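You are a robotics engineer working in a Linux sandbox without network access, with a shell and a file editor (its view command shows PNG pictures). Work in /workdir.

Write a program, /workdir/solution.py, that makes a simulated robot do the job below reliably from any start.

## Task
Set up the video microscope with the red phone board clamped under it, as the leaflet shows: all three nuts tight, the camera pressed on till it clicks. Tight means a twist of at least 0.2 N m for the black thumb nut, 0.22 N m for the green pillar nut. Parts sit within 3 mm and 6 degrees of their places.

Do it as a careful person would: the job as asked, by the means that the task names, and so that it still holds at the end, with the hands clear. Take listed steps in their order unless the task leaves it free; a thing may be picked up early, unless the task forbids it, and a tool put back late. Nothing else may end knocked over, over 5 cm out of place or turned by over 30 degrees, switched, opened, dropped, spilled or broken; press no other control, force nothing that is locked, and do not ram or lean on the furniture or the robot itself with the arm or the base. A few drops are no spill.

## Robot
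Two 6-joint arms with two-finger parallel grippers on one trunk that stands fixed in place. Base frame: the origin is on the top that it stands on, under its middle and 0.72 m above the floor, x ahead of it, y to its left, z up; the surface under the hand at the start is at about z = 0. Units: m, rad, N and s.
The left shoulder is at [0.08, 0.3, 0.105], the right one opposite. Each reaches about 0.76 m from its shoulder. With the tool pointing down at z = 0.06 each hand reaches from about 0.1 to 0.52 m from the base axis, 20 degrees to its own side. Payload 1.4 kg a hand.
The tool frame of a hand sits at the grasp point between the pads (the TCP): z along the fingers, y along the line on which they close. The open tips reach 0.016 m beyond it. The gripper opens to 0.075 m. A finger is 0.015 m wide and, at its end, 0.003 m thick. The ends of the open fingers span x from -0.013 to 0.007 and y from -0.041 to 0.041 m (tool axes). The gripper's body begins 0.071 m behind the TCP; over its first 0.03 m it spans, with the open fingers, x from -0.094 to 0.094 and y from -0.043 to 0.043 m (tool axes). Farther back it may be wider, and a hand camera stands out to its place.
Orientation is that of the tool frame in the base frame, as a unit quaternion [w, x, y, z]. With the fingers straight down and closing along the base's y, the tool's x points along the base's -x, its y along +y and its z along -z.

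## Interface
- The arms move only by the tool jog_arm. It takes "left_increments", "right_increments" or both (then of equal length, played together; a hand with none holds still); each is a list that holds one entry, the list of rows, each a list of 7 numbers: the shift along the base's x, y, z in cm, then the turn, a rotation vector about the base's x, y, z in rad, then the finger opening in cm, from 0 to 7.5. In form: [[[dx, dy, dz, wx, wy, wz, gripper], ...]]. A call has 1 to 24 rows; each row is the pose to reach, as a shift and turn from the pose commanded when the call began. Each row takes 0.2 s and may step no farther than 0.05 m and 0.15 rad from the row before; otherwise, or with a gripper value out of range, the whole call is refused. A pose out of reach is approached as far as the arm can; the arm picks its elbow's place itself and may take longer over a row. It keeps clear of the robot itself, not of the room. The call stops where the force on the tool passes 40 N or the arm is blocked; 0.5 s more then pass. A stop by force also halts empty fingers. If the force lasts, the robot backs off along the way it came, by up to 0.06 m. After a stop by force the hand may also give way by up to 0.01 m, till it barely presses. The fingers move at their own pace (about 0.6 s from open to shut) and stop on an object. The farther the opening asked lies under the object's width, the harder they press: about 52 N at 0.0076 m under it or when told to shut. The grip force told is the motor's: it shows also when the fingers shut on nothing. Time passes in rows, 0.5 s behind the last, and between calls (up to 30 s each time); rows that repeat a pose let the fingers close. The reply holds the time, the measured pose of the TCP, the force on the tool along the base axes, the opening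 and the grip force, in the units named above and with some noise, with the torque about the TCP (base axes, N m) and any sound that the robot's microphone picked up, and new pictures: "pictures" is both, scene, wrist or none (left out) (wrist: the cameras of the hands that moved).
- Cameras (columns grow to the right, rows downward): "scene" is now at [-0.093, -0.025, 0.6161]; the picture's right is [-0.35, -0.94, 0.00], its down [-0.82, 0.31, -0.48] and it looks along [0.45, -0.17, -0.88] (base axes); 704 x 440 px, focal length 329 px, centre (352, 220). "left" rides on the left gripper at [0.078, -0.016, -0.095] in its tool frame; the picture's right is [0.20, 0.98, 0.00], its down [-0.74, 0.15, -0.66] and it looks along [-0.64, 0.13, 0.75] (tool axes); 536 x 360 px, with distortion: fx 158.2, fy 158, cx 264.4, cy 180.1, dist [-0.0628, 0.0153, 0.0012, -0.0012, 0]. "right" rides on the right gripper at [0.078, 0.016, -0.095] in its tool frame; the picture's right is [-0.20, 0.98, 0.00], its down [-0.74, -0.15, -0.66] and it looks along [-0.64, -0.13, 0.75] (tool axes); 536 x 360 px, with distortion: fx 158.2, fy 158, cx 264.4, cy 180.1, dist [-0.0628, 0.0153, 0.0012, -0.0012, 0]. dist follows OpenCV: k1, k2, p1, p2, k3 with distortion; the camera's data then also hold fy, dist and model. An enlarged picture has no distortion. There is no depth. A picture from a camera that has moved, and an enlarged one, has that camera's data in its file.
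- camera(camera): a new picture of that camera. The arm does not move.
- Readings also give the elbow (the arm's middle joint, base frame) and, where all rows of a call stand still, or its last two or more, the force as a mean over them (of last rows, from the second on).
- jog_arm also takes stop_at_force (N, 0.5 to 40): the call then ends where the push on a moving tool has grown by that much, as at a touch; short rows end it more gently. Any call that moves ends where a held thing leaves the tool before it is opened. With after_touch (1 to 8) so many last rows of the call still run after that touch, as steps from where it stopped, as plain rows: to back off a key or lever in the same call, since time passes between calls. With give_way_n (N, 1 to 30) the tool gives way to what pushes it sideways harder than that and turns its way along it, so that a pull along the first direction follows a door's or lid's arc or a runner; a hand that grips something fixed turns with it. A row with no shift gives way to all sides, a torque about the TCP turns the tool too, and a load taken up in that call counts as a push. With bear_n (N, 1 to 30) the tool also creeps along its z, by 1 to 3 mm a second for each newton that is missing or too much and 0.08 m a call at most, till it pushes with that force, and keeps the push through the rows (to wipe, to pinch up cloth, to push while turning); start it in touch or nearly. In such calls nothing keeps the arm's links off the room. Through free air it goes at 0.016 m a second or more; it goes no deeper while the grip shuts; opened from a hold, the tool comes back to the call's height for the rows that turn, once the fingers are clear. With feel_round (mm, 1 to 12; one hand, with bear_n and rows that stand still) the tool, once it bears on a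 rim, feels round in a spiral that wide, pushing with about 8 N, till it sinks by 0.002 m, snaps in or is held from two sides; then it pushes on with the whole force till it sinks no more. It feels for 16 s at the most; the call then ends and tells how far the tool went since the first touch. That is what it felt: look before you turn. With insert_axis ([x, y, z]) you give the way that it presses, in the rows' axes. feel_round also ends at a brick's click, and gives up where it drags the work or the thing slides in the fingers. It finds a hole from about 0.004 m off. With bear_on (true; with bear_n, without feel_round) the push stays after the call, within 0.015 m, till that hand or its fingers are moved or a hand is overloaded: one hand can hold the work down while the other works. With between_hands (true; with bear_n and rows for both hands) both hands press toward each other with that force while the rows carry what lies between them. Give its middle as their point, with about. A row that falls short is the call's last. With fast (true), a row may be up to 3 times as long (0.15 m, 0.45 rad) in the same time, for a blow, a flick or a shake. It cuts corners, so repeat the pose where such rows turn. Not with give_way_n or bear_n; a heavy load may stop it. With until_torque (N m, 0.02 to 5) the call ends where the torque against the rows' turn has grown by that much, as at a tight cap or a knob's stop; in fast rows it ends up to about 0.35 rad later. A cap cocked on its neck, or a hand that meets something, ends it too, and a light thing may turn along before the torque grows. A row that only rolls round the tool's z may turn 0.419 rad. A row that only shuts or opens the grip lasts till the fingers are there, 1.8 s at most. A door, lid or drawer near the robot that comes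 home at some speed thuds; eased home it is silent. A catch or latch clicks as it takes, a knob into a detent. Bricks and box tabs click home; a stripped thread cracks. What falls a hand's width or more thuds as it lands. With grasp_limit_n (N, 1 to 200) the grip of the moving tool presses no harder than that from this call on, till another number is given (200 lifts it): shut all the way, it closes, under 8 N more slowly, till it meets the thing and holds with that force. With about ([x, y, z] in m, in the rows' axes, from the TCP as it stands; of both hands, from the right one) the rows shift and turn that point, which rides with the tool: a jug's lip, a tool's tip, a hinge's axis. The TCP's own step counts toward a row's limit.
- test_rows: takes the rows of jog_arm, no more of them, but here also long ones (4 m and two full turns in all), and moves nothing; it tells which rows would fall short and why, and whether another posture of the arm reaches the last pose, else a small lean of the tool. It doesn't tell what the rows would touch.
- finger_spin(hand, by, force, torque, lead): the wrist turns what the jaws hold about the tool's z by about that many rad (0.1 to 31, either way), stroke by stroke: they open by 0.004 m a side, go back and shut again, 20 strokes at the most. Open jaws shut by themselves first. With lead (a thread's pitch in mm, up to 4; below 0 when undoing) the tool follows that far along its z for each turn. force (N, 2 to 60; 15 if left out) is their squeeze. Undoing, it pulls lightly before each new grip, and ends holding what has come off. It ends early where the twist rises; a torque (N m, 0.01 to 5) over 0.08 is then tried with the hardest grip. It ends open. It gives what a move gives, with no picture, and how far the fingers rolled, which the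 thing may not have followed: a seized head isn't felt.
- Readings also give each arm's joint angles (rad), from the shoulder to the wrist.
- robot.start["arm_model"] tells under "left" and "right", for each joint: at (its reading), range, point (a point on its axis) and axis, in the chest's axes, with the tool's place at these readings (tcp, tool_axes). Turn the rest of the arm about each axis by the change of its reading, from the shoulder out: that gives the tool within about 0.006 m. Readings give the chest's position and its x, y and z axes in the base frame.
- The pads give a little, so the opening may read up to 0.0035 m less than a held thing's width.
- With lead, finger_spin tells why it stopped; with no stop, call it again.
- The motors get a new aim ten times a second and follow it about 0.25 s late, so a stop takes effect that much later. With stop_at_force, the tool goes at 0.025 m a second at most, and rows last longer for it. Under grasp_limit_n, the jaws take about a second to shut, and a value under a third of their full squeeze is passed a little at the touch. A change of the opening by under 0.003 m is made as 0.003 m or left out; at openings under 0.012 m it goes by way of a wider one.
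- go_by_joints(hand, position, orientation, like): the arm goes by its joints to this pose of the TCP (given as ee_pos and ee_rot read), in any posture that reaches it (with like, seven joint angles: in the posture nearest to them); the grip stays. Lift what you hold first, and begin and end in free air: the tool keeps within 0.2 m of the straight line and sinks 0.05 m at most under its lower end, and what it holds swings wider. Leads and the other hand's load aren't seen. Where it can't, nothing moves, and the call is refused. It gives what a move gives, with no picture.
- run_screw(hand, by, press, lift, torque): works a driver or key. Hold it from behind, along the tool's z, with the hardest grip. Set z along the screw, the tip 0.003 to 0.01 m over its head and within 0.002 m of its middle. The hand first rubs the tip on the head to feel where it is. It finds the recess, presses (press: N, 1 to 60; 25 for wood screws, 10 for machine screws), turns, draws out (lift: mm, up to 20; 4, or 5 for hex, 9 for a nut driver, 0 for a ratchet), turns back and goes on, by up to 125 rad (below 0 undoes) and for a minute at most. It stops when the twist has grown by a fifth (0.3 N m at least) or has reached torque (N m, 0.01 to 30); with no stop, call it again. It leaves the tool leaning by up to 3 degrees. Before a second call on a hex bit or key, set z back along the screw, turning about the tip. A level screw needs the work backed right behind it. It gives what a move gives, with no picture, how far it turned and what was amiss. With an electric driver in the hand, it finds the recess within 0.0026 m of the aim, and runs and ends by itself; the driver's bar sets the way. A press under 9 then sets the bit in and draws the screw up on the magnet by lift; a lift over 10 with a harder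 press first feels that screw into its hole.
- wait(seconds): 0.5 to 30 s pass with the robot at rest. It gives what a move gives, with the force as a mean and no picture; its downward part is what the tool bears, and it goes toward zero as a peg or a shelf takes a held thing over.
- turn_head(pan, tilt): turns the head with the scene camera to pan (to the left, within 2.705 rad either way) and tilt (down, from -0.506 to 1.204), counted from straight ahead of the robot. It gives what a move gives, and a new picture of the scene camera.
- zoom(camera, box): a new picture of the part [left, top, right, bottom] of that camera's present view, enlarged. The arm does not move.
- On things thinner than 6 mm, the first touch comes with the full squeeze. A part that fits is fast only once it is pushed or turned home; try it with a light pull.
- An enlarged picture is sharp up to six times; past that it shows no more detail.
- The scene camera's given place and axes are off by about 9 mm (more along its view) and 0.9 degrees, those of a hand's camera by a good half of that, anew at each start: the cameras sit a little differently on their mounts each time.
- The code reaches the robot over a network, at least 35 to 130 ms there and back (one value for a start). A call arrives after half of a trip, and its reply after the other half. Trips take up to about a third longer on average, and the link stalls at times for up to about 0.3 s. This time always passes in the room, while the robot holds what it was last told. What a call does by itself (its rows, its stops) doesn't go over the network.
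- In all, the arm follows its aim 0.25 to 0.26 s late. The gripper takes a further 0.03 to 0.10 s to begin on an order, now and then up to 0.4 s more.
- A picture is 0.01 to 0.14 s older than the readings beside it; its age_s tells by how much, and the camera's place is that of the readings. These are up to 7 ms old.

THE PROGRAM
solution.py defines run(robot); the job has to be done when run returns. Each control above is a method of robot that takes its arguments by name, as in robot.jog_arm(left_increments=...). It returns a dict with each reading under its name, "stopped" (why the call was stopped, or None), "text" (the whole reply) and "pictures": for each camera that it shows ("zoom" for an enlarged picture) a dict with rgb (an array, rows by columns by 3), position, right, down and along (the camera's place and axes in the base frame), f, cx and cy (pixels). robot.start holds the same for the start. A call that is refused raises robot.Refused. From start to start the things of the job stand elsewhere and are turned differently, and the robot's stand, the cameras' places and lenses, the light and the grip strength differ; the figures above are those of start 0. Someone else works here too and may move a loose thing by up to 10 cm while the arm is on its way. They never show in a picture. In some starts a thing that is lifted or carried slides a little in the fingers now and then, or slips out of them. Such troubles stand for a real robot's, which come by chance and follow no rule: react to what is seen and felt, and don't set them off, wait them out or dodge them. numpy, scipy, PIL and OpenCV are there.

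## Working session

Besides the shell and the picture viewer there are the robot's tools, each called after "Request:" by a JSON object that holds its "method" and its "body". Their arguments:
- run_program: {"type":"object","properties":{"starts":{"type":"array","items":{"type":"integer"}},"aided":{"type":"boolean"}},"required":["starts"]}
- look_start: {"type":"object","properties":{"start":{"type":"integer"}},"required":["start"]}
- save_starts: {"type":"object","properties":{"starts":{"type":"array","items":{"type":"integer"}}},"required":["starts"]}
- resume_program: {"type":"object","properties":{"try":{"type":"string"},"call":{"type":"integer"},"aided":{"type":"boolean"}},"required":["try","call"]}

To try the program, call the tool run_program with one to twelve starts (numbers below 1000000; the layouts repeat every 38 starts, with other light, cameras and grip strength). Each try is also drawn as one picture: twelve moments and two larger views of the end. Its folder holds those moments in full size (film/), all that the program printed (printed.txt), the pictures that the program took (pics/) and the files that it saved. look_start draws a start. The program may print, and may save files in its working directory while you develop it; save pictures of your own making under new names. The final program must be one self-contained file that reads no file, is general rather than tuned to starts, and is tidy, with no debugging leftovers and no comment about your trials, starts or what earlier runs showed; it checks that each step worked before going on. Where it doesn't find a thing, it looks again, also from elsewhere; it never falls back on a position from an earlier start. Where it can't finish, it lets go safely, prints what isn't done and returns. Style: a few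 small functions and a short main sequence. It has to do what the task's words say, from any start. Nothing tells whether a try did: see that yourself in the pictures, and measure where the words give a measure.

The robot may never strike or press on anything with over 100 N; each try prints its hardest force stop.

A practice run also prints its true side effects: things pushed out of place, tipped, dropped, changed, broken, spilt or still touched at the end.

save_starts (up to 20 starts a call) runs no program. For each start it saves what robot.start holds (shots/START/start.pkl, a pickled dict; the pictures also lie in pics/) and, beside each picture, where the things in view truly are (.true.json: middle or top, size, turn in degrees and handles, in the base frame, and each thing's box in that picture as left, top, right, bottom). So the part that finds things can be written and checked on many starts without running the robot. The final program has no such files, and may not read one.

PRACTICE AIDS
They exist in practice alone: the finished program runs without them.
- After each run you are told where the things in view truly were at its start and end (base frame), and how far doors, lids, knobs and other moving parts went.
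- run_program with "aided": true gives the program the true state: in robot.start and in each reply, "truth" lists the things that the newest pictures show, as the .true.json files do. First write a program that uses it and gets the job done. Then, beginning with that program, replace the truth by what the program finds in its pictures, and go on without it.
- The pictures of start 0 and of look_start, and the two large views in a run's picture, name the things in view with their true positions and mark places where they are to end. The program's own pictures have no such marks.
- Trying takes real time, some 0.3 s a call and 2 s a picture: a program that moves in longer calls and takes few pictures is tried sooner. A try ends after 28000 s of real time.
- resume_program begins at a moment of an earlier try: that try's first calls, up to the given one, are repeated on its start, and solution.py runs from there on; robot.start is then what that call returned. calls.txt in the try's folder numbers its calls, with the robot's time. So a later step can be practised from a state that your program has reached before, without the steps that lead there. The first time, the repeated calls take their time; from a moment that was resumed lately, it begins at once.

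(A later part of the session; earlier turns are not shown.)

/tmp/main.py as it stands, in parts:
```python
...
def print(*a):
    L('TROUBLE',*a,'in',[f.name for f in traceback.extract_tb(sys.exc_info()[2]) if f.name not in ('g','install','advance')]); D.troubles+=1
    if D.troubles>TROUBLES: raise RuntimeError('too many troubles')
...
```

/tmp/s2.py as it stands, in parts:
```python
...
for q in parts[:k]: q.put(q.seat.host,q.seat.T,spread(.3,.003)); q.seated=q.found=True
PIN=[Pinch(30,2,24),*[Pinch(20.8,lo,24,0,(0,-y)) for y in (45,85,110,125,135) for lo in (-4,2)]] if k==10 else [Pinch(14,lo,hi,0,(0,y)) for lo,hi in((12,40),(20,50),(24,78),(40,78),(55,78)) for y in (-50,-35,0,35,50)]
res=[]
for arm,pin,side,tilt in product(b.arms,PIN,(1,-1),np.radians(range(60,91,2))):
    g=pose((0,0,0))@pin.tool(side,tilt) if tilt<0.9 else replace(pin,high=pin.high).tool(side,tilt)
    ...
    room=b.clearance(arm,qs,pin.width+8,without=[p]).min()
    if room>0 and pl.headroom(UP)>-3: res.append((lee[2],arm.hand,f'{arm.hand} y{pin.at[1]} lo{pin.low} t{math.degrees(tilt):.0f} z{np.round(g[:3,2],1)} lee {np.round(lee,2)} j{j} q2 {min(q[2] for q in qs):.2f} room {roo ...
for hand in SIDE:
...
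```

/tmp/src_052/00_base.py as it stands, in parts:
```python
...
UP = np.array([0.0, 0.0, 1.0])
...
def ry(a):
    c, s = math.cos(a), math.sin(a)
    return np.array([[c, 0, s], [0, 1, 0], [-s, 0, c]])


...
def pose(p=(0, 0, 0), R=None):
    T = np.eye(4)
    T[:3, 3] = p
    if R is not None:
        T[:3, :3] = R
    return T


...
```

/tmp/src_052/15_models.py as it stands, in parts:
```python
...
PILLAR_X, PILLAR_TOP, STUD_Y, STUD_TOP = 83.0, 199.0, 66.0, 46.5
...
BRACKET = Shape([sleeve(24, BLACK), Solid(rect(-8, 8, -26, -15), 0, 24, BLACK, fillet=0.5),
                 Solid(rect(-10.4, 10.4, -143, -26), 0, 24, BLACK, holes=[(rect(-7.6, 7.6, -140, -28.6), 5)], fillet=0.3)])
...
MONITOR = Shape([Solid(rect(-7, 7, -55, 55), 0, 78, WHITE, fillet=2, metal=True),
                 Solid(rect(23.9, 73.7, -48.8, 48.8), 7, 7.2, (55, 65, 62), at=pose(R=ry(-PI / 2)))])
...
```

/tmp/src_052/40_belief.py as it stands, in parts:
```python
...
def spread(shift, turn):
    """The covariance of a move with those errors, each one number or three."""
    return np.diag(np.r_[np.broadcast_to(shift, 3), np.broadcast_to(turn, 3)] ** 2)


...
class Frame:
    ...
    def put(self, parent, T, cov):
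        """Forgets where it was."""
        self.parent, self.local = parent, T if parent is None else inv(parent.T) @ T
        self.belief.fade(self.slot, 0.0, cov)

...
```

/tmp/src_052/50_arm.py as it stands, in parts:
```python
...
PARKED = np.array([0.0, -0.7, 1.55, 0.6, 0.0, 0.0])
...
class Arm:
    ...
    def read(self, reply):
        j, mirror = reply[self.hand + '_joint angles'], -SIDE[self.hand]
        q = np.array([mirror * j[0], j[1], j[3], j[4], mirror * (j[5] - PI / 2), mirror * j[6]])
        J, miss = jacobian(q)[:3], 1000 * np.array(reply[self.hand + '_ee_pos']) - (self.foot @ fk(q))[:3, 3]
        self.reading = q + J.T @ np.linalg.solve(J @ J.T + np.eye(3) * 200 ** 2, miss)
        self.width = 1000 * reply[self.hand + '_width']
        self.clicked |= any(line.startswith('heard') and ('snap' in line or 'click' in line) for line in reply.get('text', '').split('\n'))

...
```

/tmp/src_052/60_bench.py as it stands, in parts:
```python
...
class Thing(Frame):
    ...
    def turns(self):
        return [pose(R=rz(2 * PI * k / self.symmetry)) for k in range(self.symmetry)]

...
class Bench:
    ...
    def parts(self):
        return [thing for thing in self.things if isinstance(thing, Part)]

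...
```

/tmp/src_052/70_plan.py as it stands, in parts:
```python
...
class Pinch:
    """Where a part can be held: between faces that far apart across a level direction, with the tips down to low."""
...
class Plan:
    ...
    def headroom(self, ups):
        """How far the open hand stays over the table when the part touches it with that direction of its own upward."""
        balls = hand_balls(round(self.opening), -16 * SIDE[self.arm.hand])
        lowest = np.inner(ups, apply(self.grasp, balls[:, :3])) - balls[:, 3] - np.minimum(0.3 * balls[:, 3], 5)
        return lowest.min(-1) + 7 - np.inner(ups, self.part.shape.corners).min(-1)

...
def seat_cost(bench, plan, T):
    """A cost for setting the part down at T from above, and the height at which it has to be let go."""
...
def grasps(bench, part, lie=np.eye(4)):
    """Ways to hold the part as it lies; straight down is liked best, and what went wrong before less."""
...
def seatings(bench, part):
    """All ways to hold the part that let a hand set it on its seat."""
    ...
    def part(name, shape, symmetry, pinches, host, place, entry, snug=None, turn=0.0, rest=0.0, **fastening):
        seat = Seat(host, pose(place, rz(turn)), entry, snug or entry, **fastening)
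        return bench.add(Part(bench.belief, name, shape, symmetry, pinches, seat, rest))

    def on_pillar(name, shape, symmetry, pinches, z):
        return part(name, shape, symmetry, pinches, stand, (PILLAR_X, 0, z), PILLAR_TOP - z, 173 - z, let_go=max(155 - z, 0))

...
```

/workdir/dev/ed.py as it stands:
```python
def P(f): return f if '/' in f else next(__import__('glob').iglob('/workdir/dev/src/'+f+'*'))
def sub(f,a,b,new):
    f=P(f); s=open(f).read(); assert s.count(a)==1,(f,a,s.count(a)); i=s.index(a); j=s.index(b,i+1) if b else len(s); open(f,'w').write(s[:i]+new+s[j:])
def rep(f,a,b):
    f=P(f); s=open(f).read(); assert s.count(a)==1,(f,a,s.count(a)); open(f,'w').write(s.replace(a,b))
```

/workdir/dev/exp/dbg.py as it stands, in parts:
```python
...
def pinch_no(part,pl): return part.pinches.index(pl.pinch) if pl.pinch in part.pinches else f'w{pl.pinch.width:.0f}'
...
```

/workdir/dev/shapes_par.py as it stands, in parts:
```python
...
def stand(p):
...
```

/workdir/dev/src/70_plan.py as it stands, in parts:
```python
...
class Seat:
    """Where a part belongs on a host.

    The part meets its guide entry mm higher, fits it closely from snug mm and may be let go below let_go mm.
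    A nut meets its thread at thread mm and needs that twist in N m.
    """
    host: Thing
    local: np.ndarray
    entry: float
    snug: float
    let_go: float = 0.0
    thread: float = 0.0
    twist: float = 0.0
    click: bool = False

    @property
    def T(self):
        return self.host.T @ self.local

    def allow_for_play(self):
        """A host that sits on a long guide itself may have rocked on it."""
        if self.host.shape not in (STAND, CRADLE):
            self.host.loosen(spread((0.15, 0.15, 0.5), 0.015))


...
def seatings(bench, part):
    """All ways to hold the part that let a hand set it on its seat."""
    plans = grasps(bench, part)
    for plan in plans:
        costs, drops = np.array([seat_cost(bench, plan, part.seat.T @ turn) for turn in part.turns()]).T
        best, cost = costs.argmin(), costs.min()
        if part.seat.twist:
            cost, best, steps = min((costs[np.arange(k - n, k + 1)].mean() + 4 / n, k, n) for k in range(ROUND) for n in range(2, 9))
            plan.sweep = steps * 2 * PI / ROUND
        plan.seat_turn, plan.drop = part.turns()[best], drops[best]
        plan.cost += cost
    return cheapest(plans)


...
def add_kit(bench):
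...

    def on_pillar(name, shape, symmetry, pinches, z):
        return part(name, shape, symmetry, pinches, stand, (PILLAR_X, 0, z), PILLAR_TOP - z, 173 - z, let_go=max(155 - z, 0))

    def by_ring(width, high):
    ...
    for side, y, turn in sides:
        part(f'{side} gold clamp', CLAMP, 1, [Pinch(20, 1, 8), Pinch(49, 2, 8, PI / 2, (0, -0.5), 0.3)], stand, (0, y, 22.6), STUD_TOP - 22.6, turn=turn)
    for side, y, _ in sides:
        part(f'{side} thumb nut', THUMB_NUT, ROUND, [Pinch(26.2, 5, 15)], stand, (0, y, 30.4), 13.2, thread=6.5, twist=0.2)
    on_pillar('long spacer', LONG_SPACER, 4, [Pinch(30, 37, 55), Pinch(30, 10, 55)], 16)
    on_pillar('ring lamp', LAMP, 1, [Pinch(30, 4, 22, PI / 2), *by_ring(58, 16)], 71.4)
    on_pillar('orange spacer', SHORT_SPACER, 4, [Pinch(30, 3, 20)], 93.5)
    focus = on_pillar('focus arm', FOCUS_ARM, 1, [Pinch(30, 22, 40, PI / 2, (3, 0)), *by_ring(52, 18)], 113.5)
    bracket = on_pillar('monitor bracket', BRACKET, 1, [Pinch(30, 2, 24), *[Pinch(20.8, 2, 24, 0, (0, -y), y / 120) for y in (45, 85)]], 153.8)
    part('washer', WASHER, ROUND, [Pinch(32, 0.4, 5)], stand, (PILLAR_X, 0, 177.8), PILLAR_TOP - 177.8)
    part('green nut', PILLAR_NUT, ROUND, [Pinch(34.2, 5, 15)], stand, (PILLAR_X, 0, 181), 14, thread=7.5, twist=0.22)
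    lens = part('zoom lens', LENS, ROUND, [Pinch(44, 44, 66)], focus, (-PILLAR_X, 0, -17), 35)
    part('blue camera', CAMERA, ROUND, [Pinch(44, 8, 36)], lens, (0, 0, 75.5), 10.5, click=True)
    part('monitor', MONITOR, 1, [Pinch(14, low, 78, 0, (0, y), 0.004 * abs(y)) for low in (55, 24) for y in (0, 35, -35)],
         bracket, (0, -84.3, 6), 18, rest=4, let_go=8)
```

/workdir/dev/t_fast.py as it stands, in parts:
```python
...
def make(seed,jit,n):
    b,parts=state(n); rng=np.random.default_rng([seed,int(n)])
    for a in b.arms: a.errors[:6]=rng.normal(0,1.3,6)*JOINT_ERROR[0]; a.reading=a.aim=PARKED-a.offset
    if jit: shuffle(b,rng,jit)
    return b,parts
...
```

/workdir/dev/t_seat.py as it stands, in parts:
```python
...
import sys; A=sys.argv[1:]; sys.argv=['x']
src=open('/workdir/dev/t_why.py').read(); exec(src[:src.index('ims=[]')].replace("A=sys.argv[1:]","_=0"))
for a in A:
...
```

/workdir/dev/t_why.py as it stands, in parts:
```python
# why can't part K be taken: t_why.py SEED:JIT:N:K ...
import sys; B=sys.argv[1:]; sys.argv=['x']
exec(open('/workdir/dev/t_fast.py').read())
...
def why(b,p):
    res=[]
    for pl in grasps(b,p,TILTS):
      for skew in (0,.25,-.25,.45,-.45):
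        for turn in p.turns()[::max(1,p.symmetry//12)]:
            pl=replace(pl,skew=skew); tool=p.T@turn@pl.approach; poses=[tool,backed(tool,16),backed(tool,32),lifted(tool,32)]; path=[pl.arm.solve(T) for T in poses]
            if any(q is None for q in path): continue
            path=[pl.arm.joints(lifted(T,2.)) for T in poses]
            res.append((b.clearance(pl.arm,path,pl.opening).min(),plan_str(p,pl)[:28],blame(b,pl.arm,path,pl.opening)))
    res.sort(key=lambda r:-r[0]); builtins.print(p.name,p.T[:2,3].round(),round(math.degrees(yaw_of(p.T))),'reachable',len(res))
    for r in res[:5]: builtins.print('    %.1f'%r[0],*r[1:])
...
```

View /workdir/m.png

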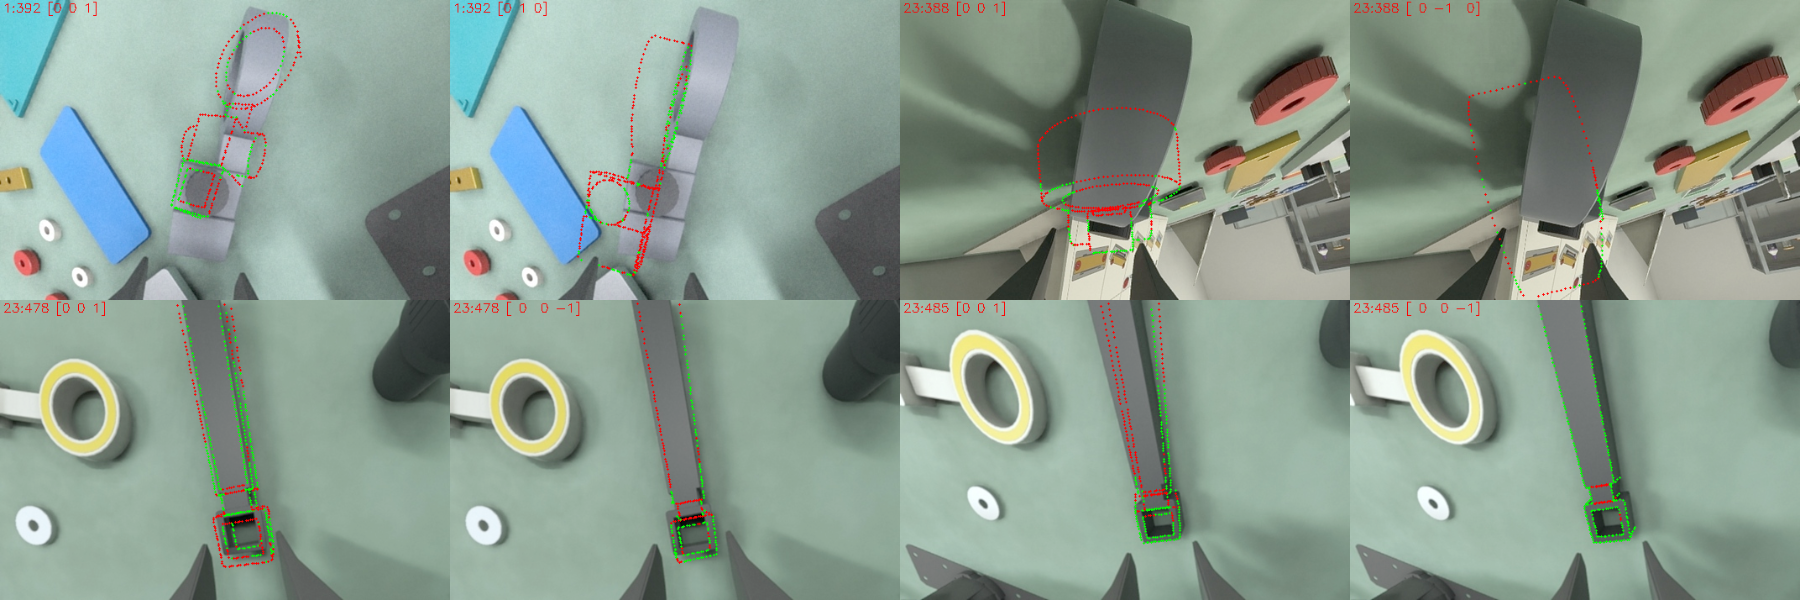

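```bash
cd /workdir; sed -i 's/for pl in grasps(b,p,TILTS):/for pl in holds(b,p):/' dev/t_why.py; sed -i 's/    if room>0 and pl.headroom(UP)>-3: res/    if room>0 and arm.hand=="left" and pin.low==55: res/; s/range(60,91,2)/range(70,91,2)/; s/for y in (-50,-35,0,35,50)/for y in (45,50,55)/' /tmp/s2.py; export OMP_NUM_THREADS=1; (python3 /tmp/s2.py 36 15 40 > /tmp/o0 & python3 dev/t_why.py 3:0:29:0 3:0:33:0 3:0:36:0 3:0:30:0 > /tmp/o1; wait); sort /tmp/o0 | cut -c1-120; cat /tmp/o1 | sed 's/np.float64//' | cut -c1-110
```

```text
left y45 lo55 t84 z[ 0.  -1.  -0.1] lee [0.66 0.62 0.55 0.52] j2 q2 0.56 room 26 head -9
left y45 lo55 t86 z[ 0.  -1.  -0.1] lee [0.75 0.71 0.65 0.64] j2 q2 0.67 room 22 head -13
left y45 lo55 t88 z[ 0. -1. -0.] lee [0.82 0.79 0.74 0.73] j2 q2 0.77 room 19 head -18
left y45 lo55 t90 z[ 0. -1.  0.] lee [0.88 0.85 0.81 0.8 ] j2 q2 0.84 room 18 head -23
left y50 lo55 t82 z[ 0.  -1.  -0.1] lee [0.63 0.58 0.49 0.46] j2 q2 0.50 room 33 head -4
left y50 lo55 t84 z[ 0.  -1.  -0.1] lee [0.72 0.68 0.62 0.6 ] j2 q2 0.64 room 29 head -9
left y50 lo55 t86 z[ 0.  -1.  -0.1] lee [0.8  0.76 0.71 0.7 ] j2 q2 0.74 room 25 head -13
left y50 lo55 t88 z[ 0. -1. -0.] lee [0.87 0.84 0.8  0.78] j2 q2 0.82 room 21 head -18
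left y50 lo55 t90 z[ 0. -1.  0.] lee [0.93 0.9  0.86 0.85] j2 q2 0.89 room 20 head -23
left y55 lo55 t80 z[ 0.  -1.  -0.2] lee [0.62 0.56 0.47 0.44] j2 q2 0.47 room 33 head -4
left y55 lo55 t82 z[ 0.  -1.  -0.1] lee [0.69 0.65 0.58 0.56] j2 q2 0.59 room 35 head -4
left y55 lo55 t84 z[ 0.  -1.  -0.1] lee [0.78 0.74 0.69 0.67] j2 q2 0.71 room 34 head -9
left y55 lo55 t86 z[ 0.  -1.  -0.1] lee [0.85 0.82 0.77 0.76] j2 q2 0.79 room 28 head -13
left y55 lo55 t88 z[ 0. -1. -0.] lee [0.91 0.88 0.84 0.83] j2 q2 0.87 room 24 head -18
left y55 lo55 t90 z[ 0. -1.  0.] lee [0.94 0.94 0.91 0.9 ] j2 q2 0.93 room 23 head -23
teal cradle [187. 198.] 22 reachable 416
    6.0 right pinch 2 tilt 30 drop 0 ('cradle', (6.0), 'ball18', 0)
    6.0 left pinch 1 tilt 10 drop 0  ('cradle', (6.0), 'ball15', 0)
    6.0 right pinch 2 tilt 20 drop 0 ('cradle', (6.0), 'ball18', 0)
    5.9 right pinch 2 tilt 20s-14 dr ('cradle', (5.9), 'ball8', 0)
    5.9 left pinch 1 tilt 20s-14 dro ('cradle', (5.9), 'ball8', 0)
teal cradle [137.  31.] 147 reachable 485
    6.0 right pinch 0 tilt 10 drop 0 ('cradle', (6.0), 'ball15', 0)
    6.0 right pinch 1 tilt -10 drop  ('cradle', (6.0), 'ball14', 0)
    6.0 left pinch 0 tilt 30 drop 0  ('cradle', (6.0), 'ball19', 0)
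    6.0 left pinch 1 tilt -10 drop 0 ('cradle', (6.0), 'ball14', 0)
    6.0 left pinch 0 tilt 40 drop 0  ('cradle', (6.0), 'ball19', 0)
teal cradle [ 141. -193.] 179 reachable 389
    6.0 right pinch 1 tilt -10 drop  ('cradle', (6.0), 'ball17', 0)
    5.9 right pinch 1 tilt -20 drop  ('cradle', (5.9), 'ball23', 0)
    5.9 right pinch 1 tilt -20s14 dr ('cradle', (5.9), 'ball10', 0)
    5.8 right pinch 1 tilt -20s-14 d ('cradle', (5.8), 'ball13', 0)
    5.8 right pinch 1 tilt -10s-14 d ('cradle', (5.8), 'ball14', 0)
teal cradle [  76. -137.] 99 reachable 590
    6.0 left pinch 1 tilt 0 drop 0 s ('cradle', (6.0), 'ball15', 0)
    6.0 right pinch 1 tilt 20 drop 0 ('cradle', (6.0), 'ball16', 0)
    6.0 right pinch 1 tilt -10 drop  ('cradle', (6.0), 'ball15', 0)
    6.0 right pinch 0 tilt -10 drop  ('cradle', (6.0), 'ball14', 0)
    6.0 left pinch 2 tilt 30 drop 0  ('cradle', (6.0), 'ball19', 0)
```

View /workdir/m.png

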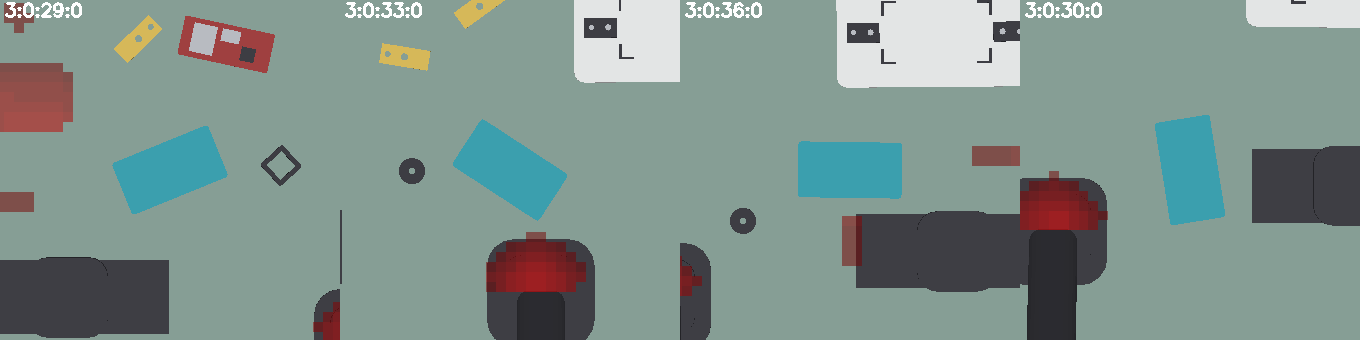

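```bash
cd /workdir; cat > /tmp/e5.py <<'E'
exec(open('/workdir/dev/ed.py').read())
rep('70',"""    A nut meets its thread at thread mm and needs that twist in N m.
""","""    A nut meets its thread at thread mm and needs that twist in N m. A short guide lets the part lean by give rad.
""")
rep('70',"    click: bool = False\n","    click: bool = False\n    give: float = 0.0\n")
rep('70',"""    plans = grasps(bench, part)
    for plan in plans:
        costs, drops = np.array([seat_cost(bench, plan, part.seat.T @ turn) for turn in part.turns()]).T
        best, cost = costs.argmin(), costs.min()
""","""    plans, turns = grasps(bench, part), part.turns()
    if part.seat.give:
        turns.append(pose(5 * UP, ry(-part.seat.give)) @ pose(-5 * UP))
    for plan in plans:
        costs, drops = np.array([seat_cost(bench, plan, part.seat.T @ turn) for turn in turns]).T
        costs[part.symmetry:] += 0.5
        best, cost = costs.argmin(), costs.min()
""")
rep('70',"plan.seat_turn, plan.drop = part.turns()[best], drops[best]","plan.seat_turn, plan.drop = turns[best], drops[best]")
rep('70',"""    def on_pillar(name, shape, symmetry, pinches, z):
        return part(name, shape, symmetry, pinches, stand, (PILLAR_X, 0, z), PILLAR_TOP - z, 173 - z, let_go=max(155 - z, 0))
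""","""    def on_pillar(name, shape, symmetry, pinches, z, give=0.0):
        return part(name, shape, symmetry, pinches, stand, (PILLAR_X, 0, z), PILLAR_TOP - z, 173 - z, let_go=max(155 - z, 0), give=give)
""")
rep('70',"""    bracket = on_pillar('monitor bracket', BRACKET, 1, [Pinch(30, 2, 24), *[Pinch(20.8, 2, 24, 0, (0, -y), y / 120) for y in (45, 85)]], 153.8)
""","""    by_arm = [Pinch(20.8, 2, 24, 0, (0, -y), y / 120) for y in (45, 85, 110, 132)]
    bracket = on_pillar('monitor bracket', BRACKET, 1, [Pinch(30, 2, 24), *by_arm], 153.8, 0.04)
""")
rep('70',"""    part('monitor', MONITOR, 1, [Pinch(14, low, 78, 0, (0, y), 0.004 * abs(y)) for low in (55, 24) for y in (0, 35, -35)],
         bracket, (0, -84.3, 6), 18, rest=4, let_go=8)
""","""    by_faces = [Pinch(14, low, 78, 0, (0, y), (y / 90) ** 2) for low, y in (*product((55, 24), (0, 35, -35)), (23, -48))]
    part('monitor', MONITOR, 1, by_faces, bracket, (0, -84.3, 6), 18, rest=4, let_go=8, give=0.08)
""")
E
python3 /tmp/e5.py; cat > /tmp/s3.py <<'E'
import sys; B=sys.argv[1:]; sys.argv=['x']
exec(open('/workdir/dev/t_why.py').read().replace('B=sys.argv[1:]','B0=B; B=[]'))
k=int(B0[0]); b,parts=make(3,0,'36'); p=parts[k]
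for y in eval(B0[1]):
  b.stand.put(None,pose((277,y,0)),spread(.1,.001))
  for q in parts[:k]: q.put(q.seat.host,q.seat.T,spread(.3,.003)); q.seated=q.found=True
  for e in (-.09,-.05,0,.05):
    for a in b.arms: a.errors[:]=0; a.errors[3]=e; a.reading=a.aim=PARKED.copy()
    pls=[pl for pl in seatings(b,p) if pl.headroom(UP)>0]
    builtins.print(y,e,len(pls),[f"{pl.arm.hand[0]}{pinch_no(p,pl)}t{math.degrees(math.asin(-pl.grasp[2,0])):.0f}{'L'*bool(pl.seat_turn[0,2])} {pl.cost:.1f}" for pl in pls[:4]],flush=True)
E
export OMP_NUM_THREADS=1; (python3 /tmp/s3.py 10 "[-285,-185,-385,-135]" > /tmp/o0 & python3 /tmp/s3.py 15 "[-285,-185,-385,-135]" > /tmp/o1; wait); cat /tmp/o0; echo; cat /tmp/o1;  grep -h -o -E "TROUBLE the .* (slipped out|has slid)[a-z ]*" runs/04[0-9]_*/dbg.txt runs/052_*/dbg.txt | sort | uniq -c | sort -rn; ls runs/04[0-9]_*/dbg.txt runs/052_*/dbg.txt | wc -l
```

```text
-285 -0.09 0 []
-285 -0.05 0 []
-285 0 3 ['r4t20L 2.8', 'r4t30L 3.2', 'r4t-20L 3.4']
-285 0.05 9 ['r4t20 2.3', 'r2t20L 2.4', 'r3t20L 2.5', 'r2t-10L 2.5']
-185 -0.09 6 ['l0t58 0.8', 'l0t56 0.9', 'l0t53 1.0', 'l1t58 1.3']
-185 -0.05 8 ['l0t58 0.8', 'l0t56 0.9', 'l0t53 1.0', 'l1t58 1.3']
-185 0 13 ['l0t58 0.8', 'l0t56 0.9', 'l0t53 1.0', 'l1t58 1.3']
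-185 0.05 21 ['l0t58 0.8', 'l0t56 0.9', 'l0t53 1.0', 'l1t58 1.3']
-385 -0.09 13 ['r2t50 1.9', 'r2t40 2.0', 'r2t45 2.0', 'r2t58 2.1']
-385 -0.05 19 ['r2t50 1.7', 'r2t58 1.8', 'r2t30 1.9', 'r2t45 1.9']
-385 0 26 ['r2t58 1.5', 'r2t50 1.5', 'r2t45 1.5', 'r1t30 1.6']
-385 0.05 35 ['r2t45 1.3', 'r2t40 1.4', 'r1t20 1.5', 'r2t58 1.5']
-135 -0.09 23 ['l0t58 0.7', 'l0t56 0.9', 'l0t53 1.0', 'l1t58 1.1']
-135 -0.05 27 ['l0t58 0.7', 'l0t56 0.9', 'l0t53 1.0', 'r0t53 1.1']
-135 0 34 ['l0t58 0.7', 'l0t56 0.9', 'r0t58 0.9', 'l0t53 1.0']
-135 0.05 43 ['l0t58 0.7', 'r0t58 0.8', 'l0t56 0.9', 'l0t53 1.0']

-285 -0.09 0 []
-285 -0.05 0 []
-285 0 1 ['r6t-30L 3.2']
-285 0.05 5 ['r6t30L 2.3', 'r6t40L 2.3', 'r6t-20L 2.7', 'r6t-30L 2.9']
-185 -0.09 5 ['l1t70 1.0', 'l4t62 1.1', 'l0t70 1.1', 'l4t58L 1.6']
-185 -0.05 5 ['l1t70 1.0', 'l4t62 1.1', 'l0t70 1.1', 'l4t58L 1.6']
-185 0 5 ['l1t70 1.0', 'l4t62 1.1', 'l0t70 1.1', 'l4t58L 1.6']
-185 0.05 5 ['l1t70 1.0', 'l4t62 1.1', 'l0t70 1.1', 'l4t58L 1.6']
-385 -0.09 19 ['r2t53L 1.3', 'r5t40L 1.4', 'r6t40 1.5', 'r3t58 1.5']
-385 -0.05 28 ['r5t40 1.1', 'r6t40 1.2', 'r3t58 1.2', 'r3t56 1.2']
-385 0 41 ['r5t40 0.8', 'r3t58 0.9', 'r3t56 0.9', 'r3t53 0.9']
-385 0.05 49 ['r3t50 0.7', 'r5t40 0.7', 'r3t53 0.7', 'r3t45 0.7']
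-135 -0.09 14 ['l0t70 0.8', 'l3t62 0.8', 'l4t58 0.9', 'l1t70 0.9']
-135 -0.05 14 ['l0t70 0.8', 'l3t62 0.8', 'l4t58 0.9', 'l1t70 0.9']
-135 0 15 ['l0t70 0.8', 'l3t62 0.8', 'l4t58 0.9', 'l1t70 0.9']
-135 0.05 21 ['l0t70 0.8', 'l3t62 0.8', 'l4t58 0.9', 'l1t70 0.9']
      6 TROUBLE the zoom lens slipped out of the fingers
      5 TROUBLE the teal cradle slipped out of the fingers
      5 TROUBLE the green nut slipped out of the fingers
      4 TROUBLE the right thumb nut slipped out of the fingers
      4 TROUBLE the left thumb nut slipped out of the fingers
      3 TROUBLE the monitor bracket slipped out of the fingers
      2 TROUBLE the ring lamp slipped out of the fingers
      2 TROUBLE the monitor has slid too far in the fingers
      1 TROUBLE the washer slipped out of the fingers
      1 TROUBLE the washer has slid too far in the fingers
      1 TROUBLE the right thumb nut has slid too far in the fingers
      1 TROUBLE the right gold clamp slipped out of the fingers
      1 TROUBLE the focus arm slipped out of the fingers
      1 TROUBLE the focus arm has slid too far in the fingers
      1 TROUBLE the blue camera slipped out of the fingers
      1 TROUBLE the blue camera has slid too far in the fingers
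65
```

```bash
cd /workdir; ls; wc -l dev/src/*
```

```text
dev
leaf.png
m.png
m1.png
m2.png
pics
runs
shots
solution.py
start0
   107 dev/src/00_base.py
   128 dev/src/10_solid.py
   116 dev/src/15_models.py
   187 dev/src/20_vision.py
   143 dev/src/25_search.py
    63 dev/src/30_kin.py
    87 dev/src/40_belief.py
   279 dev/src/50_arm.py
   290 dev/src/60_bench.py
   424 dev/src/70_plan.py
   191 dev/src/80_survey.py
   404 dev/src/85_skills.py
   125 dev/src/90_main.py
  2544 total
```

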